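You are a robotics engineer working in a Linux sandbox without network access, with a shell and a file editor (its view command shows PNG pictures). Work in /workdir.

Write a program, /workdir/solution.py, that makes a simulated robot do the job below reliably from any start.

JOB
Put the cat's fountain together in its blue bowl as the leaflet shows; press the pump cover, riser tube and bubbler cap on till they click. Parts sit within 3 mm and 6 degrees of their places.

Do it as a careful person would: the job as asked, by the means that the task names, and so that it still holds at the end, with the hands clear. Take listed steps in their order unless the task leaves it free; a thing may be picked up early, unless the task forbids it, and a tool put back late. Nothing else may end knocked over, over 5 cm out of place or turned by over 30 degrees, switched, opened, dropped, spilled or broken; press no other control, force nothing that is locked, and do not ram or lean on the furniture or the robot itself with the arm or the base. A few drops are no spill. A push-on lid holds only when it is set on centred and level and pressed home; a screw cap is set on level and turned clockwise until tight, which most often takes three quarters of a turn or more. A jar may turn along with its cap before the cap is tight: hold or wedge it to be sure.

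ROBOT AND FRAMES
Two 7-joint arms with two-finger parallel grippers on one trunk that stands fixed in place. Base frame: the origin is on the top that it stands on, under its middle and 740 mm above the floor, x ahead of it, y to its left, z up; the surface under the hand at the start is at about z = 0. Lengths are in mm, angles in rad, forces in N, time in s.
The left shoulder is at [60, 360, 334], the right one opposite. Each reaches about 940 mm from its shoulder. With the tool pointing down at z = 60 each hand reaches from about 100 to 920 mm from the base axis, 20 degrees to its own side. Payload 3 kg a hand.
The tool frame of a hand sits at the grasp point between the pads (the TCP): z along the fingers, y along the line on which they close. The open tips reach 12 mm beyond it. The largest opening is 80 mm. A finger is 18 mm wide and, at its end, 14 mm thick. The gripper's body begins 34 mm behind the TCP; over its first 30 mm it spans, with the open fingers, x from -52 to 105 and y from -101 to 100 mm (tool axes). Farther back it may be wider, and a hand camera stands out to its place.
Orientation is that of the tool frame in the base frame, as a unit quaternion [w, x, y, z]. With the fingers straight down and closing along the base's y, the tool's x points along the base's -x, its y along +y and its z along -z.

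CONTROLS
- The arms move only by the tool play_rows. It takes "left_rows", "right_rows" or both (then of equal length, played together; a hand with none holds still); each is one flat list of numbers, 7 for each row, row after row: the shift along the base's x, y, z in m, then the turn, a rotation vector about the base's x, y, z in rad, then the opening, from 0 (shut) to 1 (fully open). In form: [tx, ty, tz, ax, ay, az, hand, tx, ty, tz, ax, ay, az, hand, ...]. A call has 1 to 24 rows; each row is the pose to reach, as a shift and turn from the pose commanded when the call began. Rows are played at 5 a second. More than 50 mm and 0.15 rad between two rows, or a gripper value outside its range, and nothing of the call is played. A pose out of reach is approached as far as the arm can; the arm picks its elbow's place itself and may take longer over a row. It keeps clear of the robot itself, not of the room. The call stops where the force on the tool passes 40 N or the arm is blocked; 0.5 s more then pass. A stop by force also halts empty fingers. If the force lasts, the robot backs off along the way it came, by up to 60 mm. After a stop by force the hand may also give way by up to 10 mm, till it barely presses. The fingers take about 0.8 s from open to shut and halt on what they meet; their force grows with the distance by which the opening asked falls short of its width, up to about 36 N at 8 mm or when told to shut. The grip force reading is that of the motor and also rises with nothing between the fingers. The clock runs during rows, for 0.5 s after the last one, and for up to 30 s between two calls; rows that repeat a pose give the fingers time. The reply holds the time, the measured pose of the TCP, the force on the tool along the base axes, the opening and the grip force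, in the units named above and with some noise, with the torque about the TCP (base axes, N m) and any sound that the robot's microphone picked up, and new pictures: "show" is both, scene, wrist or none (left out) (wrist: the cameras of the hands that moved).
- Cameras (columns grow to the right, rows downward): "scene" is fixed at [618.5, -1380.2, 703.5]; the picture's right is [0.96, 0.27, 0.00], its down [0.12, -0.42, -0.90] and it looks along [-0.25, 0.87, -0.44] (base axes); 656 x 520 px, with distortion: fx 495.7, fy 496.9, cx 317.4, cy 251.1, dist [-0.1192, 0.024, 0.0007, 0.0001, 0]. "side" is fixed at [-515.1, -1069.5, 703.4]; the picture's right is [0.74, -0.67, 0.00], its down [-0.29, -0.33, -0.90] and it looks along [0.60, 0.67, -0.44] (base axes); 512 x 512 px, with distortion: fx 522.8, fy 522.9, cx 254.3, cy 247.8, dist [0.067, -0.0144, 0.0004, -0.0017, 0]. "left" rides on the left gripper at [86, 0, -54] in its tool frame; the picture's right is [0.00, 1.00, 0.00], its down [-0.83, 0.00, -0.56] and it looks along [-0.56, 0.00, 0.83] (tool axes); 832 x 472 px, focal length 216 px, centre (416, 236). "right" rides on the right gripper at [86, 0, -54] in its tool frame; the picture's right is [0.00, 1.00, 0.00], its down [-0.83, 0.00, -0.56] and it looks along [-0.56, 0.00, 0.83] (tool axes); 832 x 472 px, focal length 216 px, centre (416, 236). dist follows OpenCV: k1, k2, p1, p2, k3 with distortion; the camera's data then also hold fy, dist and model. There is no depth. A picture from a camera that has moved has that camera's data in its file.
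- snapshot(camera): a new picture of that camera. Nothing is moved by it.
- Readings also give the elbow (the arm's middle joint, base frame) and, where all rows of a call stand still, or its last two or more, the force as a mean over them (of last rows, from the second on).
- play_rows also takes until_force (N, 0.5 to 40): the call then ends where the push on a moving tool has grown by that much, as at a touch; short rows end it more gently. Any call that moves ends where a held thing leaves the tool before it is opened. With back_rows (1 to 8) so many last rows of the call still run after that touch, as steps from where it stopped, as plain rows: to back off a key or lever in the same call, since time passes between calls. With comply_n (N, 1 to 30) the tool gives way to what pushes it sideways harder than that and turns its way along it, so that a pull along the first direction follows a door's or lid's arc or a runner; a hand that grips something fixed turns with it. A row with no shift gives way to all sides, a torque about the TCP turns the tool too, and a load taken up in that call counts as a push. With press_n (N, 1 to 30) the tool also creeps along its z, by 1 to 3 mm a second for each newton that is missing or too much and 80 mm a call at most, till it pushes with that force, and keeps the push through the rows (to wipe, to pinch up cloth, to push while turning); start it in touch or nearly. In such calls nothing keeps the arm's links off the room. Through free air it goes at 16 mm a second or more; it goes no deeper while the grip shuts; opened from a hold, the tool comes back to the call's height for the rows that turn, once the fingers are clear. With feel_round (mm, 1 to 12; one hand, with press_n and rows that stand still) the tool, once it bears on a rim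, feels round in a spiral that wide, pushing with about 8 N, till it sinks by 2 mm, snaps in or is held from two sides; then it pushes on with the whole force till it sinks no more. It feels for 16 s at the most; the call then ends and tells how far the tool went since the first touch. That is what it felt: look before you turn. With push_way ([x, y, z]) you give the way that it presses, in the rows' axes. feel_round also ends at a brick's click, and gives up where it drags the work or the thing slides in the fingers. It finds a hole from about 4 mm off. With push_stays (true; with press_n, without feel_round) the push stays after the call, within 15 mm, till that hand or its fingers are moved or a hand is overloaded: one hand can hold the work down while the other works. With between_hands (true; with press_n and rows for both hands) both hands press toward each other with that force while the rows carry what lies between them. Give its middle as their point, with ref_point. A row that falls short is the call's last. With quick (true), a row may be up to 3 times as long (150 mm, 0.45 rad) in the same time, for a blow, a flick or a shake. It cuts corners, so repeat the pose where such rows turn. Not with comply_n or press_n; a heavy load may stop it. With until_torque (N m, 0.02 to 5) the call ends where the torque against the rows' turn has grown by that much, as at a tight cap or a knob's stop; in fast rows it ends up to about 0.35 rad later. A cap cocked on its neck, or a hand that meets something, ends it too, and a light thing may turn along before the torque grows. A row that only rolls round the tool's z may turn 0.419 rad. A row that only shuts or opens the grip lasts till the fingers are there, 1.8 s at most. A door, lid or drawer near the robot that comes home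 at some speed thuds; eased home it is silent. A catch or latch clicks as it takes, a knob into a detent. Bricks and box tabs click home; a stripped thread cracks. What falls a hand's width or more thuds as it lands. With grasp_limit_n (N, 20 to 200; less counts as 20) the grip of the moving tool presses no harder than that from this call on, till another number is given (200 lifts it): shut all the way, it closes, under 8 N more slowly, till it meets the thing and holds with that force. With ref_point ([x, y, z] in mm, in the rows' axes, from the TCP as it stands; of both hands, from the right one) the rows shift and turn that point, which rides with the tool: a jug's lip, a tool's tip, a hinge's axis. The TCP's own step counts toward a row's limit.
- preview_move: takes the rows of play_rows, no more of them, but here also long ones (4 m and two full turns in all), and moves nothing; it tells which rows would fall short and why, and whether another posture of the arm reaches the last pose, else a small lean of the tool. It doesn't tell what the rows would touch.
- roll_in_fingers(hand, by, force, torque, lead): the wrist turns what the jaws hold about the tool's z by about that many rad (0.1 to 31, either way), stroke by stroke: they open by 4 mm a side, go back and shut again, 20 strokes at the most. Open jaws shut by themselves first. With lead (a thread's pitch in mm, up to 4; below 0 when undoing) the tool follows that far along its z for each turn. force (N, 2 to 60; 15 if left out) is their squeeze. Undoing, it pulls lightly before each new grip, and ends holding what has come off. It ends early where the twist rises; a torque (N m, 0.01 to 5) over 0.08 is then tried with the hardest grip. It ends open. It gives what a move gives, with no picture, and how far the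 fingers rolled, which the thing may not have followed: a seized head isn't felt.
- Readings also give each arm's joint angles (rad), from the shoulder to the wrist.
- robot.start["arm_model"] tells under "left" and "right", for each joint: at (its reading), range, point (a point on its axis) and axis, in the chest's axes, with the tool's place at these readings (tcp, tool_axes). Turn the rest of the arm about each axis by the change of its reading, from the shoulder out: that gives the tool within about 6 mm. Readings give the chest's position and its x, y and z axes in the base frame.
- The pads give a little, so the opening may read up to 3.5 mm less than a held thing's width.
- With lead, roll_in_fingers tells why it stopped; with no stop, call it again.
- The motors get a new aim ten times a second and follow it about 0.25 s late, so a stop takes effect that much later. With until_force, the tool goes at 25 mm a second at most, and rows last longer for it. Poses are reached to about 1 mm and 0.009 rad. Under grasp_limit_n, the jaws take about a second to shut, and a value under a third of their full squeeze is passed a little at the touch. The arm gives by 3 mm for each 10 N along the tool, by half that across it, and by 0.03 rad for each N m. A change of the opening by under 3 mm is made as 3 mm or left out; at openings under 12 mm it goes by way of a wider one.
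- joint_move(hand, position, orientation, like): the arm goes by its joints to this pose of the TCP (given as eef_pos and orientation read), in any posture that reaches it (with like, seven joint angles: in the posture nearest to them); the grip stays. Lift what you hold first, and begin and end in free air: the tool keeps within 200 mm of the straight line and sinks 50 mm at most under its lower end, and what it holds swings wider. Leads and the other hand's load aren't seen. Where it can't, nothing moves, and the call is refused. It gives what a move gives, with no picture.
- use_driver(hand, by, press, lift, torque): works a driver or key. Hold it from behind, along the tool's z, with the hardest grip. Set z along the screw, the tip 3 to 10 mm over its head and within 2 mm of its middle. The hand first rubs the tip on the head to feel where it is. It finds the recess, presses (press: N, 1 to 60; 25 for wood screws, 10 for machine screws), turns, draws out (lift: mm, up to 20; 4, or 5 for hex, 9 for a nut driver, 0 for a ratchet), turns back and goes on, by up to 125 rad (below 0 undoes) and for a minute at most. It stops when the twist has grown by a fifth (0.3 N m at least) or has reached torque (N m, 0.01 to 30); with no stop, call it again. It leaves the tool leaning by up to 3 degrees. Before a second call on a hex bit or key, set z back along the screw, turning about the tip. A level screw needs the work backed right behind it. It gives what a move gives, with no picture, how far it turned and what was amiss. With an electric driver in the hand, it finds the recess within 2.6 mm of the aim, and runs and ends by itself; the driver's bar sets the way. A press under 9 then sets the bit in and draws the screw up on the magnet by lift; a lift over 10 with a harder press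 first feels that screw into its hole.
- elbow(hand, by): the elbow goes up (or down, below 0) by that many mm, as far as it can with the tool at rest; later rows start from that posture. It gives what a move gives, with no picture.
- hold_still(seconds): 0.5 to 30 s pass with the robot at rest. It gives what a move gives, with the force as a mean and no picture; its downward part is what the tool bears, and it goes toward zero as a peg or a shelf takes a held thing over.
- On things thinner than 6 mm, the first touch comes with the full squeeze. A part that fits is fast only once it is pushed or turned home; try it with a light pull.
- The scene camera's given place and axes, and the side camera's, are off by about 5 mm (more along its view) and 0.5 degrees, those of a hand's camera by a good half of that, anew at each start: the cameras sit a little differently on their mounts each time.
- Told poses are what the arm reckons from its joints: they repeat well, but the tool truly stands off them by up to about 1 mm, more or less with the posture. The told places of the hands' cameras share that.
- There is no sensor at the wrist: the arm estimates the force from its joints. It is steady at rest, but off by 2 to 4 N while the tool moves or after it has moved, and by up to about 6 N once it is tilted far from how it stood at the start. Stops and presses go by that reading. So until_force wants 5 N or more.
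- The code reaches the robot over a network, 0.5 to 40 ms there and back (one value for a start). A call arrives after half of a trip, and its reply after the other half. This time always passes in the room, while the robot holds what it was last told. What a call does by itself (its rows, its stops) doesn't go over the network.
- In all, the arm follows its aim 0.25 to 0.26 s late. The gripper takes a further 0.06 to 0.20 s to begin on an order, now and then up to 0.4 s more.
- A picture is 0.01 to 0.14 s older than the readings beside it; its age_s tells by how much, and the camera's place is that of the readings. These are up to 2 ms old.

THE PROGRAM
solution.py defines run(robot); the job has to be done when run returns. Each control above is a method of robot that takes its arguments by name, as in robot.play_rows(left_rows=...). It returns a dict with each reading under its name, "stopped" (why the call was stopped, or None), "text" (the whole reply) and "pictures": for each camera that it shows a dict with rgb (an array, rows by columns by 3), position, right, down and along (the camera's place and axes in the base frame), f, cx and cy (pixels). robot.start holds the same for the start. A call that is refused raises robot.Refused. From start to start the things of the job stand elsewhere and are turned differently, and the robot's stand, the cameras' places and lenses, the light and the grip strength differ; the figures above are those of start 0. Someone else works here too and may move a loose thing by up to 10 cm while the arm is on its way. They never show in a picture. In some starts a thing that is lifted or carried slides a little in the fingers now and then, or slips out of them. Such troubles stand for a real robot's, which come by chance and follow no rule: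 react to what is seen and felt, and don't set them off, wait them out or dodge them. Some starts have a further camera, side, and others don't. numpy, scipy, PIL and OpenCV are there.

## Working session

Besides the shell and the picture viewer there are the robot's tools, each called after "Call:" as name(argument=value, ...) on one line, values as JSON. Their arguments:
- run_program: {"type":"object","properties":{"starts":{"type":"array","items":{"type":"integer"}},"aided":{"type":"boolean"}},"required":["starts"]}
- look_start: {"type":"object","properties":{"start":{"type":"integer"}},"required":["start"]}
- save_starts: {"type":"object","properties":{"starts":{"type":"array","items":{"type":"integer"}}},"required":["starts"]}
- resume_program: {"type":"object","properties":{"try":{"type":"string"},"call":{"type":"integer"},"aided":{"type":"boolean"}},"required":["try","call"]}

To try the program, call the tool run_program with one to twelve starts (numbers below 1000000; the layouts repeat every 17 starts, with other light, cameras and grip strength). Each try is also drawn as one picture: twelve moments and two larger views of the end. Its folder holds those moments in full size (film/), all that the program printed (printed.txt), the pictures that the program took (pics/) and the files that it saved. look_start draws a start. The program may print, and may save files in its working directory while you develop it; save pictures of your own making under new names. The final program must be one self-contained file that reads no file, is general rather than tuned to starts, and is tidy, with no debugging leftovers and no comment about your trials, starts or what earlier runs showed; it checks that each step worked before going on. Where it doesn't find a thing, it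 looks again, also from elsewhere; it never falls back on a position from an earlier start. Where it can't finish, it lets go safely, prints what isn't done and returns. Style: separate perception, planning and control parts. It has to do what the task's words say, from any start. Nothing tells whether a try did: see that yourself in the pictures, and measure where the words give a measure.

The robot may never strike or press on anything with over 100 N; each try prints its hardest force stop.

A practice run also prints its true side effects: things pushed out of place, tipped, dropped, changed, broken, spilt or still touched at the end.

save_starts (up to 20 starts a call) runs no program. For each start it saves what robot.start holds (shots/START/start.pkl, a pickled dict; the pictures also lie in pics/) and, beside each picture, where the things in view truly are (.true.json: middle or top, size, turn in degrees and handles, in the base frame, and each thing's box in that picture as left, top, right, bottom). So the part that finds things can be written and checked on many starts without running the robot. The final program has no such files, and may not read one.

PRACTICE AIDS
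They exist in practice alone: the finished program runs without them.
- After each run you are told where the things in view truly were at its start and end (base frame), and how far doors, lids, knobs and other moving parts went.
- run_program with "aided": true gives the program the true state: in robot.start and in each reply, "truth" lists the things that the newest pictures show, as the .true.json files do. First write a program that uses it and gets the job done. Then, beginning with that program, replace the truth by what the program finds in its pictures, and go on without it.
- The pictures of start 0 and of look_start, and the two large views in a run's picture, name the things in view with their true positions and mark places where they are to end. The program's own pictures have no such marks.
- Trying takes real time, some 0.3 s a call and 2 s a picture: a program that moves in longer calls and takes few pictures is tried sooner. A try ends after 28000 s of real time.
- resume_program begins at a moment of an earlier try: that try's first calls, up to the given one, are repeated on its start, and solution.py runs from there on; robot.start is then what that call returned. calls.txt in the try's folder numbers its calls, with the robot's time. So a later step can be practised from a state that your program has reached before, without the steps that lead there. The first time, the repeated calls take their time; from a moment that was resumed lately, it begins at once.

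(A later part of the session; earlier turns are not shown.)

```bash
cd /workdir && cat src/d_plan.py
```

```text
# ======================================================================================
# Planning
# ======================================================================================

class Kinematics:
    """Closed-form kinematics of one arm; its posture is left free by sampling the last joint."""
    UPPER_ARM = np.array([82.5, 0.0, 316.0])
    FOREARM = np.array([-82.5, 0.0, 384.0])
    WRIST_TO_TCP = np.array([-88.0, 0.0, 207.0])

    def __init__(self, model, chest):
        self.shoulder = np.add(model["point"][0], chest)
        self.low, self.high = np.array(model["range"]).T
        self.signs = np.ones(7)
        self.signs[::2] = np.sign(model["axis"][0][2])

    def links(self, joints):
        """Axes and origin of the seven links, for an array of postures."""
        angles = np.asarray(joints, float) * self.signs
        axes = [turn_about(2, angles[..., 0])]
        for k in range(1, 7):
            axes.append(axes[-1] @ turn_about(1 if k % 2 else 2, angles[..., k]))
        elbow = self.shoulder + axes[2] @ self.UPPER_ARM
        wrist = elbow + axes[3] @ self.FOREARM
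        shoulder = np.broadcast_to(self.shoulder, elbow.shape)
        tcp = wrist + axes[5] @ self.WRIST_TO_TCP
        return list(zip(axes, [shoulder, shoulder, elbow, elbow, wrist, wrist, tcp]))

    def tool(self, joints):
        axes, at = self.links(joints)[-1]
        return Pose(at, axes)

    def room_in_joints(self, joints):
        return np.minimum(joints - self.low, self.high - joints).min(axis=-1)

    def postures(self, pose, samples=160):
        """Postures within the joint ranges that bring the tool to a pose."""
        q7 = np.linspace(self.low[6], self.high[6], samples) * self.signs[6]
        wrist_axes = pose.axes @ turn_about(2, -q7)
        to_shoulder = self.shoulder - pose.at + wrist_axes @ self.WRIST_TO_TCP
        seen = np.einsum("nji,nj->ni", wrist_axes, to_shoulder)
        upper, fore = np.linalg.norm(self.UPPER_ARM), np.linalg.norm(self.FOREARM)
        kink = np.arctan2(*self.UPPER_ARM[::2]) - np.arctan2(*self.FOREARM[::2])
        found = []
        with np.errstate(invalid="ignore"):
            q4 = kink + np.arccos(((seen ** 2).sum(1) - upper ** 2 - fore ** 2) / (2 * upper * fore))
            wanted = -(turn_about(1, -q4) @ self.UPPER_ARM + self.FOREARM)
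            spread = np.arccos(wanted[:, 2] / np.hypot(seen[:, 0], seen[:, 2]))
            for wrist_side in (1, -1):
                q6 = np.arctan2(-seen[:, 0], seen[:, 2]) + wrist_side * spread
                q6 = (q6 + np.pi / 2) % (2 * np.pi) - np.pi / 2
                bent = np.einsum("nij,nj->ni", turn_about(1, q6), seen)
                q5 = np.angle(np.exp(1j * (np.arctan2(wanted[:, 1], wanted[:, 0])
                                           - np.arctan2(bent[:, 1], bent[:, 0]))))
                arm = wrist_axes @ turn_about(1, -q6) @ turn_about(2, -q5) @ turn_about(1, -q4)
                for side in (1, -1):
                    q1 = np.arctan2(side * arm[:, 1, 2], side * arm[:, 0, 2])
                    q2 = side * np.arccos(arm[:, 2, 2])
                    q3 = np.arctan2(side * arm[:, 2, 1], -side * arm[:, 2, 0])
                    found.append(np.c_[q1, q2, q3, q4, q5, q6, q7] * self.signs)
        found = np.vstack(found)
        return found[self.room_in_joints(found) > 0]


PALM_EDGES = np.vstack([np.linspace((x, -102, -36), (x, 102, -36), 48) for x in (-19, 19)])
HAND_POINTS = np.vstack([
    box_edges((-19, -102, -115), (19, 102, -36), 14),
    PALM_EDGES,
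    *(np.linspace((x, 0, -36), (x, 0, -115), 18) for x in (-19, 19)),
    box_edges((-53, -16, -85), (-28, 16, -46), 7),
    box_edges((-13, -13, -13), (13, 13, 13), 7) @ turn_about(1, 0.593) + (93, 0, -66),
    np.linspace((30, 0, -90), (78, 0, -66), 12),
])
FINGER_POINTS = np.vstack([box_edges(low, high, 8) for low, high in FINGER_BOXES])

# Balls that cover the arm: link, centre in the link's frame, radius.
ARM_BALLS = np.array([
    (0, 0, 0, -160, 62), (0, 0, -10, -110, 62), (0, 0, -45, -60, 60), (0, 0, -72, 0, 64),
    (1, 0, 72, 0, 64), (1, 0, 45, 60, 60), (1, 0, 10, 110, 60), (1, 0, 0, 170, 60),
    (2, -82, 0, -100, 56), (2, -55, 30, -50, 56), (2, 0, 55, 0, 58),
    (3, 0, -55, 0, 58), (3, -55, -30, 55, 56), (3, -82, 0, 100, 56),
    (4, 0, 0, -230, 57), (4, 0, 30, -190, 46), (4, 0, 75, -130, 36), (4, 0, 85, -70, 38),
    (4, 0, 80, 0, 54), (4, 0, 35, 0, 54),
    (5, 0, -5, 0, 54), (5, -45, 0, 0, 54), (5, -88, 0, -30, 52), (5, -88, 0, 20, 50),
    (6, 0, 0, -140, 50), (6, 0, -70, -132, 28)], float)


def hand_points(opening):
    """Points on the gripper, in the tool frame."""
    finger = FINGER_POINTS + (0, opening / 2, 0)
    return np.vstack([HAND_POINTS, finger, finger * (1, -1, 1)])


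def arm_balls(kinematics, joints):
    links = kinematics.links(joints)
    return np.stack([links[int(link)][0] @ centre + links[int(link)][1]
                     for link, *centre, _ in ARM_BALLS], axis=-2)


def solid(x, y, radius, top, bottom=-100.0):
    """An upright cylinder, as a row of the obstacle table."""
    return x, y, -1000.0, radius, bottom, top


def gap_to_rings(points, rings):
    """Distance from each point to the nearest upright ring (x, y, inner, outer, bottom, top)."""
    xs, ys, zs = np.ascontiguousarray(np.moveaxis(points, -1, 0), np.float32)
    nearest = np.full(xs.shape, np.inf, np.float32)
    for x, y, inner, outer, bottom, top in np.asarray(rings, np.float32):
        out = np.sqrt((xs - x) ** 2 + (ys - y) ** 2)
        across, upward = np.maximum(inner - out, out - outer), np.maximum(bottom - zs, zs - top)
        outside = np.sqrt(np.maximum(across, 0) ** 2 + np.maximum(upward, 0) ** 2)
        nearest = np.minimum(nearest, outside + np.minimum(np.maximum(across, upward), 0))
    return nearest


@dataclass
class Surroundings:
    """What an arm must keep clear of, and the shape that it has meanwhile."""
    rings: list
    leaflet_x: float
    other_arm: np.ndarray
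    hand: np.ndarray
    travel_gap: float = 25.0


class Planner:
    """Postures and collision-free ways for one arm."""
    LEAFLET_HEIGHT = 270.0
    LEAFLET_NORMAL = np.array([-0.87, 0.0, 0.49])
    MAST = [solid(0, 0, 60, 130), solid(-40, 0, 50, 400), solid(-100, 0, 50, 950)]

    def __init__(self, kinematics):
        self.kinematics = kinematics
        x, y, _ = kinematics.shoulder
        self.foot = [solid(x + 5.5, y + 6.2, 96.5, 161, 32), solid(x, y, 80, 40),
                     solid(x - 60, y, 100, 100)]
        self.random = np.random.default_rng(0)

    def _gap_to_room(self, points, around):
        leaflet = np.maximum((points - (around.leaflet_x, 0, 0)) @ self.LEAFLET_NORMAL,
                             points[..., 2] - self.LEAFLET_HEIGHT)
        things = gap_to_rings(points, around.rings + self.MAST)
        return np.minimum(np.minimum(things, leaflet), points[..., 2])

    def hand_gaps(self, poses, around):
        """For each tool pose, the hand's gap to the room and to the arm's foot.

        The palm is too long to sink into any ring, so for it they count as filled.
        """
        points, palms = (np.stack([pose.to_outer(part) for pose in poses]) for part in (around.hand, PALM_EDGES))
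        filled = [solid(x, y, outer, top) for x, y, _, outer, _, top in around.rings]
        room = np.minimum(self._gap_to_room(points, around).min(1), gap_to_rings(palms, filled).min(1))
        return room, gap_to_rings(points, self.foot).min(1)

    def arm_gaps(self, joints, around):
        """For each posture, the gap of the links to all else, and of the hand to the upper arm."""
        balls, radii, link = arm_balls(self.kinematics, joints), ARM_BALLS[:, 4], ARM_BALLS[:, 0]
        axes, at = self.kinematics.links(joints)[-1]
        hand = around.hand[::4] @ axes.transpose(0, 2, 1) + at[:, None]
        outer, wrist, root = link >= 2, link >= 5, link <= 1

        def between(points, sizes, centres, centre_sizes):
            spans = np.linalg.norm(points[:, :, None] - centres[..., None, :, :], axis=-1)
            return (spans - centre_sizes - np.reshape(sizes, (-1, 1))).min(axis=(1, 2))

        return np.min([
            (self._gap_to_room(balls[:, outer], around) - radii[outer]).min(1),
            (gap_to_rings(balls[:, outer], self.foot) - radii[outer]).min(1),
            between(balls[:, wrist], radii[wrist], balls[:, root], radii[root]) - 10,
            between(hand, 0, balls[:, root], radii[root]) - 10,
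            between(balls[:, outer], radii[outer], around.other_arm, 110.0),
        ], axis=0)

    def gaps(self, joints, around):
        """For each posture, the smallest gap of all."""
        axes, at = self.kinematics.links(joints)[-1]
        points = around.hand @ axes.transpose(0, 2, 1) + at[:, None]
        return np.min([self._gap_to_room(points, around).min(1),
                       gap_to_rings(points, self.foot).min(1),
                       self.arm_gaps(joints, around)], axis=0)

    def ease(self, pose):
        """How far from its joint limits the arm can be with the tool at a pose."""
        return self.kinematics.room_in_joints(self.kinematics.postures(pose, 80)).max(initial=0)

    def posture_for(self, poses, around, near):
        """The best posture at the first pose from which the arm can follow the others.

        Returns its merit and its joints, or None.
        """
        chain = [self.kinematics.postures(poses[0])]
        steady = np.ones(len(chain[0]), bool)
        for pose in poses[1:]:
            options = self.kinematics.postures(pose)
            if not len(options) or not len(chain[0]):
                return None
            change = np.linalg.norm(chain[-1][:, None] - options, axis=-1)
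            steady &= change.min(1) < 0.8
            chain.append(options[change.argmin(1)])
        chain = np.stack(chain, 1)[steady]
        room = self.kinematics.room_in_joints(chain).min(1)
        merit = (100 * np.minimum(room, 0.25) - 10 * np.abs(chain[:, 0, 1])
                 - np.linalg.norm((chain[:, 0] - near) * (4, 4, 4, 4, 5, 4, 1), axis=1))
        best = [k for k in np.argsort(-merit)[:60:2] if room[k] > 0.02]
        if not best:
            return None
        gaps = self.arm_gaps(chain[best].reshape(-1, 7), around).reshape(len(best), -1).min(1)
        merit = np.where(gaps > 0, merit[best] + 0.7 * np.minimum(gaps, 30), -np.inf)
        k = merit.argmax()
        return (merit[k], chain[best[k], 0]) if gaps[k] > 0 else None

    def best_path(self, paths, around, near, least_gap=1.5):
        """Among several paths of the tool, the best that is clear: (its index, the first posture)."""
        found = []
        for index, path in enumerate(paths):
            room, foot = (gaps.min() for gaps in self.hand_gaps(path, around))
            choice = room >= least_gap and foot >= 0.5 and self.posture_for(path, around, near)
            if choice:
                found.append((choice[0] + 1.5 * min(room, 15) + min(foot, 10), index, choice[1]))
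        return max(found)[1:] if found else None

    def route(self, start, goal, around, level=False):
        """Postures to pass on a clear way between two postures, or None.

        With level, the tool keeps its lean and stays low, so that what it holds remains upright.
        """
        nodes = np.array([start, goal])
        ends = [self.kinematics.tool(joints) for joints in nodes]
        end_gaps = self.gaps(nodes, around)
        ceiling = max(pose.at[2] for pose in ends) + 80

        def clear(way):
            axes, at = self.kinematics.links(way)[-1]
            if level and (at[:, 2].max() > ceiling or (axes[:, 2] @ ends[0].axes[2]).min() < 0.9):
                return False
            leeway = 40 * np.abs(way[:, None] - nodes[:2]).max(-1) + end_gaps - 2
            return (self.gaps(way, around) >= np.minimum(leeway.min(1), around.travel_gap)).all()

        verdicts = {}
        for _ in range(5):
            way = self._shortest_way(nodes, clear, verdicts)
            if way:
                return way
            more = [self._level_posture(start, goal, *ends) if level else self._any_posture(start, goal)
                    for _ in range(40)]
            nodes = np.vstack([nodes, *(joints for joints in more if joints is not None and clear(joints[None]))])
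        return None

    def _any_posture(self, start, goal):
        joints = start + self.random.random() * (goal - start)
        joints += self.random.normal(size=7) * self.random.uniform(0.1, 0.7)
        return np.clip(joints, self.kinematics.low + 0.08, self.kinematics.high - 0.08)

    def _level_posture(self, start, goal, first, last):
        share = np.clip(self.random.uniform(-0.2, 1.2), 0, 1)
        between = start + share * (goal - start)
        at = first.at + share * (last.at - first.at)
        at[:2] += self.random.normal(size=2) * self.random.uniform(0, 70)
        at[2] = self.random.uniform(at[2], max(first.at[2], last.at[2]) + 45)
        turn = heading_of(self.kinematics.tool(between).axes) - heading_of(first.axes) + 0.3 * self.random.normal()
        options = self.kinematics.postures(Pose(at, turn_about(2, turn) @ first.axes), 60)
        options = options[self.kinematics.room_in_joints(options) > 0.04]
        return options[np.linalg.norm(options - between, axis=1).argmin()] if len(options) else None

    def _shortest_way(self, nodes, clear, verdicts):
        """The shortest clear way from the first node to the second; steps are checked only as needed."""
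        tools = self.kinematics.links(nodes)[-1][1]
        lengths = (0.3 + np.linalg.norm((nodes[:, None] - nodes) * (1, 1, 1, 1, 1, 1, 0.3), axis=-1) ** 1.3
                   + np.linalg.norm(tools[:, None] - tools, axis=-1) / 200)
        for _ in range(200):
            for step in (step for step, good in verdicts.items() if not good):
                lengths[step] = lengths[step[::-1]] = np.inf
            before, way = dijkstra(lengths, indices=1, return_predecessors=True)[1], [0]
            if before[0] < 0:
                return None
            while way[-1] != 1:
                way.append(before[way[-1]])
            for step in zip(way, way[1:]):
                if step not in verdicts:
                    a, b = nodes[list(step)]
                    verdicts[step] = all(clear(np.linspace(a, b, count))
                                         for count in (5, int(np.abs(a - b).max() / 0.03) + 2))
                if not verdicts[step]:
                    break
            else:
                return list(nodes[way[1:]])
        return None
```

```bash
cd /workdir && cat src/d2_handling.py src/e_control.py
```

```text
def rings_of(thing):
    """Upright rings and cylinders that cover a thing."""
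    kind, (x, y, z) = thing.kind, thing.pose.at
    if kind is BOWL:
        return [(x, y, 86.8, 92, -100, 60), (x, y, 77.8, 92, -100, 36), solid(x, y, 80, 6), solid(x, y, 19.5, 12)]
    if thing.tilt < 0.2:
        return [solid(x, y, radius, z + top) for radius, top in kind.bulk]
    radius, length = kind.shape.radius, kind.shape.height
    stations = thing.pose.to_outer(np.linspace(0, length, int(length / radius) + 2)[:, None] * UP)
    return [solid(x, y, radius, z + radius * np.sin(thing.tilt)) for x, y, z in stations]


@dataclass
class Table:
    """What stands where: the bowl with what is fitted in it, and the loose things."""
    leaflet_x: float = 500.0
    fitted: list = field(default_factory=list)
    loose: list = field(default_factory=list)

    def things(self, without=None):
        return [thing for thing in self.fitted + self.loose if thing is not without]

    def find(self, kind):
        return next((thing for thing in self.things() if thing.kind is kind), None)

    def update(self, thing, seen):
        for things in (self.fitted, self.loose):
            things[:] = [seen if other is thing else other for other in things]

    def move_bowl(self, place):
        """Note a new place of the bowl; what is fitted in it goes along."""
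        shift = (place - self.find(BOWL).pose.at) * (1, 1, 0)
        self.fitted = [thing.shifted(shift) for thing in self.fitted]

    def seat_of(self, part):
        """Where a part belongs; the holder's wells go to the left and right, as in the leaflet."""
        guide = self.find(part.guide).pose
        places = [guide.to_outer(side * WELL_AT.at) for side in (1, -1)] if part is CARTRIDGE else [guide.at]
        place = next(place for place in places
                     if not any(other.kind is part and apart(place, other.middle) < 20 for other in self.fitted))
        return upright((*place[:2], part.seat), np.pi / 2)


@dataclass
class Station:
    """Where a part is taken or set down.

    way lists shifts from the frame, along which the hand comes in; joints is its posture at the first of them.
    """
    frame: Pose
    way: list
    joints: np.ndarray


@dataclass
class Transfer:
    """One grip on a part, from one station to another."""
    grip: Pose
    take: Station
    put: Station


class Handling:
    """Chooses viewpoints, grips and stations."""
    TURNS = np.radians(np.arange(0, 360, 15))
    HIGHEST_THING = RISER.shape.height

    def __init__(self, planner, table, other_arm):
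        self.planner, self.table, self.other_arm = planner, table, other_arm

    def around(self, opening, without=None, held=None):
        """The surroundings of the open hand, or of the hand with a thing that is given in the tool frame."""
        hand = hand_points(opening)
        if held:
            skin = np.vstack([circle(radius, z, 16) for radius, top in held.kind.bulk for z in (0, top)])
            hand = np.vstack([hand, held.pose.to_outer(skin)])
        rings = [ring for thing in self.table.things(without) for ring in rings_of(thing)]
        return Surroundings(rings, self.table.leaflet_x, self.other_arm, hand)

    def aloft(self):
        """The surroundings of an open hand that keeps above whatever may stand on the table."""
        around = self.around(FULL_OPENING)
        return replace(around, rings=around.rings + [solid(0, 0, 2000, self.HIGHEST_THING)], travel_gap=12.0)

    def posture(self, poses, near):
        """The best posture for any of these poses above the table, or None."""
        best = self.planner.best_path([[pose] for pose in poses], self.aloft(), near)

    def viewpoint(self, target, distance, headings, leans, near, without=None):
        """A posture in which the camera has a free view of a point, or None."""
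        rings = self.around(FULL_OPENING, without).rings + self.planner.foot[1:]
        poses = []
        for axes in (tool_axes(heading, np.radians(lean)) for heading in headings for lean in leans):
            eye = target - distance * axes @ CAMERA_ALONG
            if not without or gap_to_rings(np.linspace(eye, target, 40)[:-5], rings).min() > 8:
                poses.append(Pose(eye - axes @ CAMERA_AT, axes))
        return self.posture(poses, near)

    def _station(self, choices, grip, around, near, least_gap=1.5):
        """The best among several (frame, way) choices, or None."""
        paths = []
        for frame, way in choices:
            corners = [frame.shifted(step).carrying(grip) for step in (*way, 0 * UP)]
            paths.append(corners[:1] + [pose for a, b in zip(corners, corners[1:]) for pose in a.line_to(b, 30)])
        best = self.planner.best_path(paths, around, near, least_gap)
        return best and Station(*choices[best[0]], best[1])

    def _take(self, thing, pose, turns, grip, near):
        part = thing.kind
        choices = [(pose.carrying(upright((0, 0, 0), turn)), [part.rise * UP]) for turn in turns]
        return self._station(choices, grip, self.around(part.opening, thing), near)

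    def _put(self, thing, seat, turns, grip, near):
        """A wide part arrives to one side of its seat, so that the camera can see past it."""
        part = thing.kind
        passed = [other.pose.at[2] + other.kind.shape.height for other in self.table.fitted
                  if apart(other.middle, seat.at) < 20]
        above = max(max(passed, default=BOWL.shape.height) + 9 - part.seat, part.rise) * UP
        frames = [seat.carrying(upright((0, 0, 0), turn)) for turn in turns]
        if part.shape.radius > 60:
            choices = [(frame, [above + side * frame.axes[:, 1], above]) for frame in frames for side in (110, -110)]
        else:
            choices = [(frame, [above]) for frame in frames]
        return self._station(choices, grip, self.around(part.width + 8, thing), near)

    def is_clear(self, thing, frame, grip):
        """Whether the open hand has room to grip a thing in this frame."""
        poses = [frame.shifted(z * UP).carrying(grip) for z in (0, thing.kind.rise)]
        room, foot = self.planner.hand_gaps(poses, self.around(thing.kind.opening, thing))
        return room.min() > 1 and foot.min() > 0.5

    def fitting(self, thing, near):
        """A transfer of an upright part to its seat, or None."""
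        part, seat = thing.kind, self.table.seat_of(thing.kind)
        inward = self.table.find(BOWL).pose.at - seat.at
        for grip in map(part.grip, part.leans):
            turns = list(np.arctan2(inward[1], inward[0]) - yaw_of(seat) + np.radians([0, 10, -10, 20, -20])
                         if part is CARTRIDGE else self.TURNS)
            while put := self._put(thing, seat, turns, grip, near):
                turn = yaw_of(put.frame) - yaw_of(seat)
                if take := self._take(thing, thing.pose, [turn, turn + np.pi] if part is HOLDER else self.TURNS,
                                      grip, put.joints):
                    return Transfer(grip, take, put)
                turns = [other for other in turns if part is HOLDER and np.cos(other - turn) < 0.999]
        return None

    def _handy_spots(self, thing, near, is_bare):
        """Free spots on the table, the nearest first, from which a part can be taken with its own grip."""
        part = thing.kind
        rings = self.around(FULL_OPENING, thing).rings + self.planner.foot[1:]
        for reach in (25, 45, 70, 100, 130, 160, 200, 240, 280):
            for spot in thing.middle * (1, 1, 0) + circle(reach, 0, 16):
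                if (gap_to_rings(spot[None] + 3 * UP, rings) > part.shape.radius + 15
                        and is_bare(spot, part.shape.radius + 15)
                        and all(self._take(thing, upright(spot + shift), self.TURNS, part.grip(part.leans[0]), near)
                                for shift in (0, *circle(8, 0, 4)))):
                    yield spot

    def setting_down(self, thing, grip, near, is_bare):
        """A station at which a part that is held with this grip can be stood on the table, or None."""
        around = self.around(thing.kind.opening, thing)
        stations = (self._station([(upright(spot, turn), [50 * UP]) for turn in self.TURNS], grip, around, near)
                    for spot in islice(self._handy_spots(thing, near, is_bare), 20))
        return next(filter(None, stations), None)

    @staticmethod
    def _way_out(tool):
        """A way up from a tight place; it also draws back, which unfolds the arm."""
        back = -unit(tool.axes[:, 2] * (1, 1, 0))
        return [65 * UP + 20 * back, 25 * UP + 4 * back]

    def _slight_grips(self, thing):
        """For each side of a thing, the frame and grip that leave the hand the most room; the best first."""
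        part, around = thing.kind, self.around(thing.kind.opening, thing)
        around.rings = [ring for ring in around.rings if np.hypot(*(ring[:2] - thing.middle[:2])) < ring[3] + 180]
        around.rings.append(solid(0, 0, 0, 0))
        pivot = Pose((part.tips + 5) * UP)

        def build(turn, lean, reach, roll):
            rolled = Pose(pivot.at, turn_about(2, turn) @ turn_about(0, roll)).carrying(pivot.inverse())
            return thing.pose.carrying(rolled), part.slight_grip(lean, reach)

        def costs(tries):
            frames, grips = zip(*(build(*numbers) for numbers in tries.T))
            tools = [frame.carrying(grip) for frame, grip in zip(frames, grips)]
            highs, lows = zip(*([tool.shifted(step) for step in self._way_out(tool)] for tool in tools))
            room, foot = np.minimum(self.planner.hand_gaps(tools, around), self.planner.hand_gaps(lows, around))
            room = np.minimum(room, [grip.to_outer(around.hand)[:, 2].min() - 1 for grip in grips])
            ease = np.array([self.planner.ease(high) if gap > -4 else 0 for high, gap in zip(highs, room + np.minimum(foot, 0))])
            return ((0, 1, -0.15, 6) @ np.abs(tries) - np.minimum(room, 7) + 6 * np.maximum(0.8 - foot, 0)
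                    + 80 * np.maximum(0.06 - ease, 0))

        found = [differential_evolution(costs, [(turn, turn + np.pi / 3), leans, (5, 14), (-0.19, 0.19)], maxiter=30,
                                        popsize=7, seed=0, polish=False, updating="deferred", vectorized=True)
                 for turn in self.TURNS[::4] for leans in ((0.05, 0.85), (-1.15, -0.05))]
        return [build(*best.x) for best in sorted(found, key=lambda best: best.fun)]

    def staging(self, thing, near, is_bare):
        """A transfer to a handy spot for a part that cannot be taken as it must be held, or None."""
        around = self.around(thing.kind.opening, thing)
        for frame, grip in self._slight_grips(thing):
            take = self._station([(frame, self._way_out(frame.carrying(grip)))], grip, around, near, least_gap=0)
            if put := take and self.setting_down(thing, grip, take.joints, is_bare):
                return Transfer(grip, take, put)
        return None


# ======================================================================================
# Control
# ======================================================================================

def clicked(reply):
    return bool(re.search(r"heard:.*(snap|click)", reply["text"]))


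class Arm:
    """Moves one arm and keeps its latest readings."""
    MOST_ROWS = 24

    def __init__(self, robot, side, readings):
        self.robot, self.side, self.readings = robot, side, readings
        self.kinematics = Kinematics(robot.start["arm_model"][side], robot.start["chest position"])
        self.opening = self.width

    def _reading(self, name):
        return np.array(self.readings[f"{self.side}_{name}"], float)

    @property
    def joints(self):
        return self._reading("joint angles")

    @property
    def width(self):
        return float(self._reading("grip_width"))

    @property
    def balls(self):
        return arm_balls(self.kinematics, self.joints)

    @property
    def pose(self):
        turn = Rotation.from_quat(np.roll(self._reading("orientation"), -1))
        return Pose(self._reading("eef_pos"), turn.as_matrix())

    def _rows(self, poses):
        here, grip = self.pose, float(np.clip(self.opening / FULL_OPENING, 0, 1))
        rows = [np.r_[shift / 1000, turn, grip] for shift, turn in map(here.step_to, poses)]
        return {f"{self.side}_rows": np.concatenate(rows).tolist()}

    def _note(self, reply):
        self.readings.update(reply)
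        return reply

    def play(self, poses, **options):
        """Lead the tool through poses, one row each."""
        return self._note(self.robot.play_rows(**self._rows(poses), **options))

    def follow(self, corners, spacing=15.0, **options):
        """Lead the tool straight from one pose to the next, until something stops it."""
        poses = [pose for a, b in zip([self.pose, *corners], corners) for pose in a.line_to(b, spacing)]
        for first in range(0, len(poses), self.MOST_ROWS):
            reply = self.play(poses[first:first + self.MOST_ROWS], **options)
            if reply["stopped"]:
                break
        return reply

    def press_till_click(self):
        """Push down ever harder; whether a click was heard."""
        return any(clicked(self.play([self.pose] * 8, press_n=force, push_way=[0, 0, -1])) for force in (17, 23, 30))

    def move_joints(self, joints):
        """Go straight in joint space, in pieces short enough to keep the way known."""
        start = self.joints
        pieces = int(np.abs(joints - start)[:6].max() / 1.0) + 1
        for posture in np.linspace(start, joints, pieces + 1)[1:]:
            pose = self.kinematics.tool(posture)
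            turn = np.roll(Rotation.from_matrix(pose.axes).as_quat(), 1)
            reply = self._note(self.robot.joint_move(
                hand=self.side, position=pose.at.tolist(), orientation=turn.tolist(),
                like=posture.tolist()))
            if reply["stopped"]:
                raise Trouble(f"the {self.side} arm was stopped on its way: {reply['stopped']}")

    def set_opening(self, opening, **options):
        self.opening = opening
        return self.play([self.pose], **options)

    def snapshot(self):
        return self.robot.snapshot(camera=self.side)["pictures"][self.side]
```

```bash
cd /workdir && cat src/f_job.py; cat dev/main.py dev/rec.py dev/lg.sh build.py
```

```text
# ======================================================================================
# The job
# ======================================================================================

class Job:
    """Ties perception, planning and control together."""
    ATTEMPTS = 7
    PARKING = Pose(np.array([400.0, 300.0, 250.0]), tool_axes(0.0))
    FOLDED = np.array([0, 0, 0, 2.8, 2.7, -0.3, 0])
    LOOKOUTS = [(100, -300), (260, -360), (260, -60), (260, 240), (100, 280)]
    MORE_LOOKOUTS = [(20, 400), (380, 120), (200, 60), (380, -200), (170, -170), (20, -420)]
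    NUDGES = [(0, 0), (0, 0), (1.3, 0), (-1.3, 0), (0, 1.3), (0, -1.3), (2.6, 0), (-2.6, 0)]

    def __init__(self, robot):
        readings = dict(robot.start)
        self.refused = robot.Refused
        self.idle_arm, self.arm = Arm(robot, "left", readings), Arm(robot, "right", readings)
        self.planner, self.table = Planner(self.arm.kinematics), Table()
        self.handling = Handling(self.planner, self.table, self.idle_arm.balls)
        self.mount = Pose(np.zeros(3))
        self.survey = self.held = self.grip = None
        self.at_bowl = self.FOLDED

    @property
    def to_do(self):
        return STEPS[max(len(self.table.fitted) - 1, 0):]

    def run(self):
        try:
            self.persist(self.prepare, lambda: None)
            while self.to_do:
                self.persist(self.install, self.recover)
        except Trouble:
            print("Not done:", ", ".join(part.name for part in self.to_do))
        else:
            print("The fountain is assembled.")
        self.withdraw()

    def persist(self, step, remedy):
        for attempt in range(self.ATTEMPTS):
            try:
                if attempt:
                    remedy()
                return step()
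            except Trouble as trouble:
                print(f"{self.to_do[0].name}: {trouble}")
        raise Trouble

    # ---- getting about ----

    def travel(self, joints, around, arm=None, level=False):
        arm = arm or self.arm
        planner = self.planner if arm is self.arm else Planner(arm.kinematics)
        if joints is None:
            raise Trouble("no posture of the arm suits")
        for attempt in range(10):
            way = planner.route(arm.joints, joints, around, level and attempt < 5)
            try:
                for posture in way or ():
                    arm.move_joints(posture)
            except self.refused:
                continue
            if way:
                return
        raise Trouble("the arm finds no way")

    def carry(self, station):
        around = replace(self.handling.around(self.held.kind.width, held=self.held), travel_gap=12.0)
        self.travel(station.joints, around, level=True)
        self.check_grip()

    def park_idle_arm(self):
        around = replace(self.handling.aloft(), other_arm=self.arm.balls)
        choice = Planner(self.idle_arm.kinematics).posture_for([self.PARKING], around, self.idle_arm.joints)
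        self.travel(choice and choice[1], around, self.idle_arm)
        self.handling.other_arm = self.idle_arm.balls

    def withdraw(self):
        try:
            self.free_hand()
            self.travel(self.lookout(self.LOOKOUTS[1]), self.handling.aloft())
        except Trouble as trouble:
            print("Could not withdraw:", trouble)

    # ---- looking ----

    def look(self):
        return View(self.arm.snapshot(), self.arm.pose, self.arm.width, self.mount)

    def look_from(self, joints):
        self.travel(joints, self.handling.aloft())
        return self.look()

    def lookout(self, place):
        """A posture that has the camera straight above a place, which is given from the arm's foot."""
        headings = np.arctan2(place[1], place[0]) / 2 + np.radians([0, 20, -20, 40, -40])
        target = np.r_[self.arm.kinematics.shoulder[:2] + place, 0]
        return self.handling.viewpoint(target, 280, headings, [-34], self.arm.joints)

    def look_round(self, lookouts, earlier=()):
        postures = (self.lookout(place) for place in lookouts)
        views = [*earlier, *(self.look_from(joints) for joints in postures if joints is not None)]
        self.survey = Survey(views, self.arm.kinematics.shoulder)
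        self.table.leaflet_x = self.survey.leaflet_x

    def take_stock(self):
        """Find the loose things in the survey; where some are missing, look from elsewhere too."""
        wanted = [STAND, *self.to_do]
        self.table.loose = self.survey.inventory(wanted, self.table.loose, self.table.fitted)
        if len(self.table.loose) < len(wanted):
            self.look_round(self.MORE_LOOKOUTS, self.survey.views)
            self.table.loose = self.survey.inventory(wanted, self.table.loose, self.table.fitted)

    def prepare(self):
        """Make room, find the bowl, calibrate the camera on it, and find the parts."""
        self.park_idle_arm()
        self.look_round(self.LOOKOUTS)
        if not (bowls := self.survey.find([BOWL], [])):
            self.look_round(self.MORE_LOOKOUTS, self.survey.views)
            bowls = self.survey.find([BOWL], [])
        if not bowls:
            raise Trouble("the bowl is not to be seen")
        place, views = bowls[0].pose.at, []
        inward = self.arm.kinematics.shoulder - place
        for turn, back in ((0, 0), (1.4, 0), (-1.4, 0), (0, 60)):
            pose = upright(place, np.arctan2(inward[1], inward[0]) + turn).carrying(
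                Pose(np.array([-back, 0, 96]), tool_axes(0.0)))
            views.append(self.look_from(self.handling.posture([pose], self.arm.joints if views else self.FOLDED)))
        mount, bowl = calibrate(views, bowls[0])
        if bowl.support < SEEN:
            raise Trouble("the bowl is not where it was seen")
        self.mount, self.table.fitted, self.at_bowl = mount, [bowl], self.arm.joints
        for view in self.survey.views:
            view.mount_at(mount)
        self.look_round((), self.survey.views)
        self.take_stock()

    def confirm(self, thing, view):
        """Measure a loose thing from nearby."""
        seen = sight([view], thing, (7, 7, 0), STANDING, self.table.things(thing), any_turn=True)
        if seen.support < SEEN:
            self.table.loose.remove(thing)
            raise Trouble("it is not where it was seen")
        self.table.update(thing, seen)
        return seen

    def find_seat(self, part, view, hiding):
        """Measure the bowl and the part's guide, as far as they show, and give the part's seat."""
        bowl, lift = self.table.find(BOWL), 0.0
        others = self.table.things(bowl) + hiding
        if measurable(view, bowl, others):
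            seen = sight([view], bowl, (6, 6, 0), LEVEL, others)
            if seen.support < SEEN:
                raise Trouble("the bowl is not where it was seen")
            self.table.move_bowl(seen.pose.at)
            lift = seen.pose.at[2] * UP
        guide = self.table.find(part.guide)
        others = self.table.things(guide) + hiding
        if part.guide is not BOWL and measurable(view, guide, others):
            seen = sight([view], guide.shifted(lift), (2, 2, 0), STANDING, others)
            if seen.support > SEEN:
                self.table.update(guide, seen.shifted((guide.pose.at - seen.pose.at) * UP))
        return self.table.seat_of(part).shifted(lift)

    def watch_held(self, view):
        """Measure how the held part sits in the fingers; gives it in the base frame."""
        guess = replace(self.held, pose=view.tool.carrying(self.held.pose))
        seen = track(view, guess, self.table.things())
        if seen.support < SEEN:
            return guess
        self.held = replace(seen, pose=view.tool.inverse().carrying(seen.pose))
        return seen

    def aim(self):
        """Look at the held part and at its seat; gives the seat."""
        self.check_grip()
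        view = self.look()
        return self.find_seat(self.held.kind, view, [self.watch_held(view)])

    # ---- handling ----

    def holds(self):
        return self.held and abs(self.arm.width - self.held.kind.width) < 7

    def check_grip(self):
        if not self.holds():
            raise Trouble("it slipped out of the fingers")

    def foot(self):
        return self.arm.pose.to_outer(self.held.pose.at)

    def tool_for(self, axes, foot):
        """The pose of the tool, near the given axes, that holds the part upright with its foot at a place."""
        axes = Rotation.align_vectors(UP, axes @ self.held.pose.axes[:, 2])[0].as_matrix() @ axes
        return Pose(foot - axes @ self.held.pose.at, axes)

    def approach(self, thing, station):
        self.arm.set_opening(thing.kind.opening)
        self.travel(station.joints, self.handling.around(thing.kind.opening))

    def take(self, thing, frame, way, grip):
        """Come down on a part, grip it and lift it."""
        part, tool = thing.kind, frame.carrying(grip)
        corners = [tool.shifted(step) for step in way]
        self.arm.follow([*corners[1:], tool.shifted(12 * UP), tool], 8.0, until_force=10)
        if np.linalg.norm(self.arm.pose.at - tool.at) > 2.5:
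            self.arm.follow(corners[::-1])
            raise Trouble("something is in the fingers' way")
        self.arm.set_opening(part.width - 4 if part.soft else 0, grasp_limit_n=40)
        spin = upright((0, 0, 0), yaw_of(frame.inverse().carrying(thing.pose)))
        self.held, self.grip = Thing(part, grip.inverse().carrying(spin)), grip
        if not self.holds():
            self.let_go(part.opening, corners[::-1])
            raise Trouble("the fingers missed it")
        self.table.loose.remove(thing)
        self.arm.follow(corners[::-1], 10.0)
        self.check_grip()

    def let_go(self, opening, corners):
        """Open and draw back; gives the part as it was left."""
        left = replace(self.held, pose=self.arm.pose.carrying(self.held.pose))
        self.held = None
        self.arm.set_opening(opening)
        self.arm.follow(corners, 10.0)
        return left

    def set_down(self, station):
        """Stand the held part on the table."""
        self.carry(station)
        self.watch_held(self.look())
        axes = station.frame.carrying(self.grip).axes
        tool = self.tool_for(axes, station.frame.at)
        self.arm.follow([tool.shifted(8 * UP)], until_force=10)
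        self.arm.follow([tool.shifted(-0.8 * UP)], 2.0, until_force=6)
        self.check_grip()
        left = self.let_go(self.held.kind.opening, [tool.shifted(station.way[0])])
        self.table.loose.insert(0, Thing(left.kind, upright(left.pose.at * (1, 1, 0), yaw_of(left.pose))))

    def stage(self, thing):
        """Bring a part from an awkward place to one where it can be taken properly."""
        joints = self.handling.viewpoint(thing.middle, 190, Handling.TURNS, (-34, -24, -14, -4), self.arm.joints, thing)
        thing = self.confirm(thing, self.look_from(joints))
        if not (transfer := self.handling.staging(thing, self.arm.joints, self.is_bare(thing))):
            raise Trouble("there is no way to grip it")
        self.approach(thing, transfer.take)
        self.take(thing, transfer.take.frame, transfer.take.way, transfer.grip)
        self.set_down(transfer.put)

    def is_bare(self, thing):
        return lambda place, radius: self.survey.is_bare(place, radius, [thing])

    def fetch(self, part):
        """Take a part as it must be held; gives the station at its seat."""
        for _ in range(4):
            thing = next((thing for thing in self.table.loose if thing.kind is part), None)
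            if not thing:
                raise Trouble("it is not to be seen")
            if not (transfer := self.handling.fitting(thing, self.at_bowl)):
                self.stage(thing)
                continue
            self.approach(thing, transfer.take)
            seen = self.confirm(thing, self.look())
            frame = transfer.take.frame.shifted((seen.pose.at - thing.pose.at) * (1, 1, 0))
            if self.handling.is_clear(seen, frame, transfer.grip):
                self.take(seen, frame, transfer.take.way, transfer.grip)
                return transfer.put
        raise Trouble("there is no room to grip it")

    def insert(self, station):
        """Lower the held part into its seat, with small changes of aim if it is blocked, and press it home."""
        part, axes = self.held.kind, station.frame.carrying(self.grip).axes
        seat = self.aim()
        entry = (part.entry - part.seat) * UP
        steps = [*station.way, entry + 8 * UP] if len(station.way) > 1 else [entry + 8 * UP]
        self.arm.follow([self.tool_for(axes, seat.at + step) for step in steps], 10.0, until_force=10)
        for nudge in self.NUDGES:
            seat = self.aim().shifted(station.frame.axes[:, :2] @ nudge)
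            self.arm.follow([self.tool_for(axes, seat.at + entry + 3 * UP)])
            spacing = max(1.5, (entry[2] + 5) / 22)
            reply = self.arm.follow([self.tool_for(axes, seat.at - 1.5 * UP)], spacing, until_force=15)
            self.check_grip()
            if self.foot()[2] < seat.at[2] + 2.5 and (not part.clicks or clicked(reply) or self.arm.press_till_click()):
                return
            self.arm.follow([self.tool_for(axes, self.foot() * (1, 1, 0) + (part.entry + 8) * UP)], 6.0)
        raise Trouble("it does not go into its seat")

    def check_seated(self, left):
        """Look whether a part that was let go sits in its place."""
        part, view = left.kind, self.look()
        seen = track(view, left, self.table.things())
        off = seen.pose.at - self.find_seat(part, view, [seen]).at
        if seen.support < SEEN or np.linalg.norm(off) > 2.7 or seen.tilt > np.radians(4.5):
            self.table.loose.insert(0, seen)
            raise Trouble("it does not sit in its place")
        self.table.fitted.append(Thing(part, upright((*seen.pose.at[:2], part.seat), yaw_of(seen.pose))))

    def install(self):
        part = self.to_do[0]
        station = self.fetch(part)
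        self.carry(station)
        self.at_bowl = self.arm.joints
        self.insert(station)
        self.check_seated(self.let_go(part.width + 8, [self.arm.pose.shifted(station.way[-1])]))

    # ---- after a mishap ----

    def free_hand(self):
        """Rise, and set down what the hand still holds."""
        self.arm.follow([self.arm.pose.shifted(max(110 - self.arm.pose.at[2], 10) * UP)], until_force=15)
        if self.holds():
            thing = replace(self.held, pose=self.arm.pose.carrying(self.held.pose))
            if not (station := self.handling.setting_down(thing, self.grip, self.arm.joints, self.is_bare(thing))):
                raise Trouble("there is no room to set it down")
            self.set_down(station)
        self.held = None
        self.arm.set_opening(FULL_OPENING)

    def recover(self):
        self.free_hand()
        self.look_round(self.LOOKOUTS)
        bowl, *contents = self.table.fitted
        seen = self.survey.check(bowl, contents)
        if seen.support < SEEN:
            self.table.move_bowl(self.survey.check(bowl, contents, 110.0).pose.at)
        self.take_stock()


def run(robot):
    Job(robot).run()

# ---- development only: logging of the job ----
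import functools, traceback, sys
def tshort(t):
    if t is None: return None
    if isinstance(t, Thing): return '%s %s tilt%.1f s%.2f' % (t.kind.name.split()[-1][:5], np.round(t.pose.at, 1), np.degrees(t.tilt), t.support)
    if isinstance(t, Pose): return str(np.round(t.at, 1))
    if isinstance(t, Transfer): return 'lean %.0f h %.0f %.0f roll %.0f put %s q %s %s' % (np.degrees(np.arctan2(t.grip.axes[0, 2], -t.grip.axes[2, 2])), np.degrees(yaw_of(t.take.frame)), np.degrees(yaw_of(t.put.frame)), np.degrees(np.arccos(t.take.frame.axes[2, 2].clip(-1, 1))), np.round(t.put.frame.at), t.take.joints, t.put.joints)
    if isinstance(t, (list, tuple)): return '; '.join(str(tshort(u)) for u in t)
    return str(t)[:60]
REC = [None]; JOB = [None]
def logged(owner, name, show=None, tag=False):
    f = getattr(owner, name) if owner else globals()[name]
    @functools.wraps(f)
    def g(*a, **k):
        r = REC[0]
        if tag: r.tag = name + '_' + (JOB[0].to_do[0].name.split()[-1] if JOB[0].to_do else '')
        t0 = time.time(); out = f(*a, **k)
        if show: r.note(name, show(out, *a), *(['%.0fs' % (time.time() - t0)] if time.time() - t0 > 3 else []))
        return out
    setattr(owner, name, g) if owner else globals().__setitem__(name, g)
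def tr(kind):
    T = REC[0].truth; ns = ['c1', 'c2'] if kind is CARTRIDGE else ['fountain bowl'] if kind is BOWL else [kind.name]
    return ' '.join('T%s z%s t%s' % (T[n]['centre'][:2], T[n]['foot_top_z'][0], T[n].get('tilt')) for n in ns if n in T)
_look = Job.look
def look(s):
    r = REC[0]; r.extra = dict(mount=m6(s.mount).tolist(), held=s.held and (s.held.kind.name, m6(s.held.pose).tolist()),
        things=[(t.kind.name, m6(t.pose).tolist()) for t in s.table.things()])
    r.tag = sys._getframe(1).f_code.co_name + '_' + (s.to_do[0].name.split()[-1] if s.to_do else '')
    return _look(s)
Job.look = look
_sight = sight; LAST = []
def sight(*a, **k):
    out = _sight(*a, **k); LAST.append(out); del LAST[:-4]; return out
logged(None, 'calibrate', lambda o, *a: '%s %s' % (m6(o[0]), tshort(o[1])))
logged(Survey, 'inventory', lambda o, *a: tshort(o))
logged(Handling, 'fitting', lambda o, s, t, *a: '===== %s %s' % (tshort(t), tshort(o)))
logged(Handling, 'staging', lambda o, *a: tshort(o))
logged(Planner, 'route', lambda o, s, a, b, ar, lv=False: '%s %s' % (o and len(o), lv))
logged(Job, 'confirm', lambda o, *a: tshort(o) + ' ' + tr(o.kind))
logged(Job, 'watch_held', lambda o, s, v: 'in grip %s %s s%.2f %s' % (s.grip.carrying(s.held.pose).at, tiltof(s.grip.carrying(s.held.pose)), LAST[-1].support if o.support == 1 else o.support, '' if any(o is l for l in LAST) else 'UNSEEN'))
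logged(Job, 'find_seat', lambda o, s, p, *a: tshort(o) + ' | ' + tshort([l for l in LAST[-2:] if l.kind is not p]))
logged(Job, 'check_seated', lambda o, s, l: tshort([x for x in LAST if x.kind is l.kind]) + ' ' + tr(l.kind))
_T = Trouble.__init__
def _init(s, *a):
    _T(s, *a); REC[0] and REC[0].note('!!!!! TROUBLE', *a, '| last:', tshort(LAST[-2:]))
Trouble.__init__ = _init
_install = Job.install
def install(s):
    save(s, 'pre'); _install(s)
    if len(s.table.fitted) > UPTO: raise StopIteration
def save(s, tag):
    pickle.dump(dict(mount=m6(s.mount), fitted=[(t.kind.name, m6(t.pose)) for t in s.table.fitted], loose=[(t.kind.name, m6(t.pose)) for t in s.table.loose], leaflet_x=s.table.leaflet_x, at_bowl=s.at_bowl), open('state_%d_%d.pkl' % (len(s.table.fitted) - 1, REC[0].n), 'wb'))
Job.install = install
UPTO = 99
def run(robot):
    REC[0] = Recorder(robot); JOB[0] = j = Job(REC[0]); t0 = time.time()
    try: j.run()
    except StopIteration: pass
    except Exception: print(traceback.format_exc()[-900:])
    print('real %.0f s, robot %.0f s' % (time.time() - t0, REC[0].state['time']))


# ---- development only: recorder ----
import pickle, time
np.set_printoptions(precision=2, suppress=True, linewidth=170)
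class Recorder:
    def __init__(s, robot):
        s._r = robot; s.start = robot.start; s.Refused = robot.Refused; s.n = 0; s.state = {}; s.truth = {}; s.tag = ''; s.log = []; s.extra = {}
        s._upd(robot.start)
    def _upd(s, r):
        s.state.update({k: v for k, v in r.items() if k.startswith(('left_', 'right_', 'time'))})
        for t in r.get('truth', []):
            if 'size' in t:
                n = t['name']
                if n == 'charcoal cartridge':
                    ks = [m for m in ('c1', 'c2') if m in s.truth]
                    d = [np.linalg.norm(np.subtract(s.truth[m]['centre'], t['centre'])) for m in ks]
                    n = 'c%d' % (len(ks) + 1) if len(ks) < 2 and min(d + [99]) > 20 else ks[int(np.argmin(d))]
                s.truth[n] = t
    def __getattr__(s, name):
        f = getattr(s._r, name)
        def call(**kw):
            s.n += 1
            try: r = f(**kw)
            except s.Refused as e:
                s.log.append((s.n, name, 'REFUSED %s' % e, np.round(kw.get('like', 0), 2))); s._flush(); raise
            s._upd(r)
            if name == 'snapshot':
                pic = r['pictures'][kw['camera']]
                nm = 's%03d_%s' % (s.n, s.tag or kw['camera'])
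                cv2.imwrite(nm + '.png', pic['rgb'][:, :, ::-1])
                pickle.dump({**s.state, 'truth': r.get('truth'), 'cam': {k: v for k, v in pic.items() if k != 'rgb'}, 'hand': kw['camera'], **s.extra}, open(nm + '.pkl', 'wb'))
                s.log.append((s.n, name, nm))
            else:
                h = kw.get('hand') or ('left' if 'left_rows' in kw else 'right')
                extra = [l for l in r['text'].split('\n') if not l.startswith(('left_', 'right_', 'chest', 'time', 'truth', 'right joints allow', 'head pan', 'stopped in', 'stops so', 'left joints allow'))]
                opts = {k: v for k, v in kw.items() if k not in ('left_rows', 'right_rows', 'hand', 'position', 'orientation', 'like')}
                st = s.state
                s.log.append((s.n, name, h[0], 't', st['time'], st[h + '_eef_pos'], 'q', np.round(st[h + '_joint angles'], 2).tolist(), 'F', st[h + '_force'], 'w', st[h + '_grip_width'], st[h + '_gripper_force'], opts or '', (r['stopped'] or '')[:90], extra or ''))
            s._flush()
            return r
        return call
    def _flush(s):
        with open('log.txt', 'a') as f:
            for l in s.log: print(*l, file=f)
        s.log = []

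    def note(s, *a):
        s.log.append(('   #',) + a); s._flush()
def m6(p): return np.r_[p.at, 100 * Rotation.from_matrix(p.axes).as_rotvec()]
def tiltof(p): return np.degrees(p.axes[:2, 2])
#!/bin/bash
# short log: notes and calls with options.  usage: lg.sh RUNPREFIX [width]
f=$(ls -d runs/$1*/ | head -1)log.txt
grep -v -e ' snapshot ' $f | grep -e '#' -e '{' -e REFUSED -e stopped -e heard -e short | sed -E "s/ q \[[^]]*\] F/ F/; s/play_rows r //; s/  +/ /g; s/\[ /[/g; s/'//g; s/, push_way: \[0, 0, -1\]//" | cut -c1-${2:-200}
import sys,glob
fs=sorted(glob.glob('src/*.py'))+sys.argv[1:]
open('solution.py','w').write(''.join(open(f).read() for f in fs))
```

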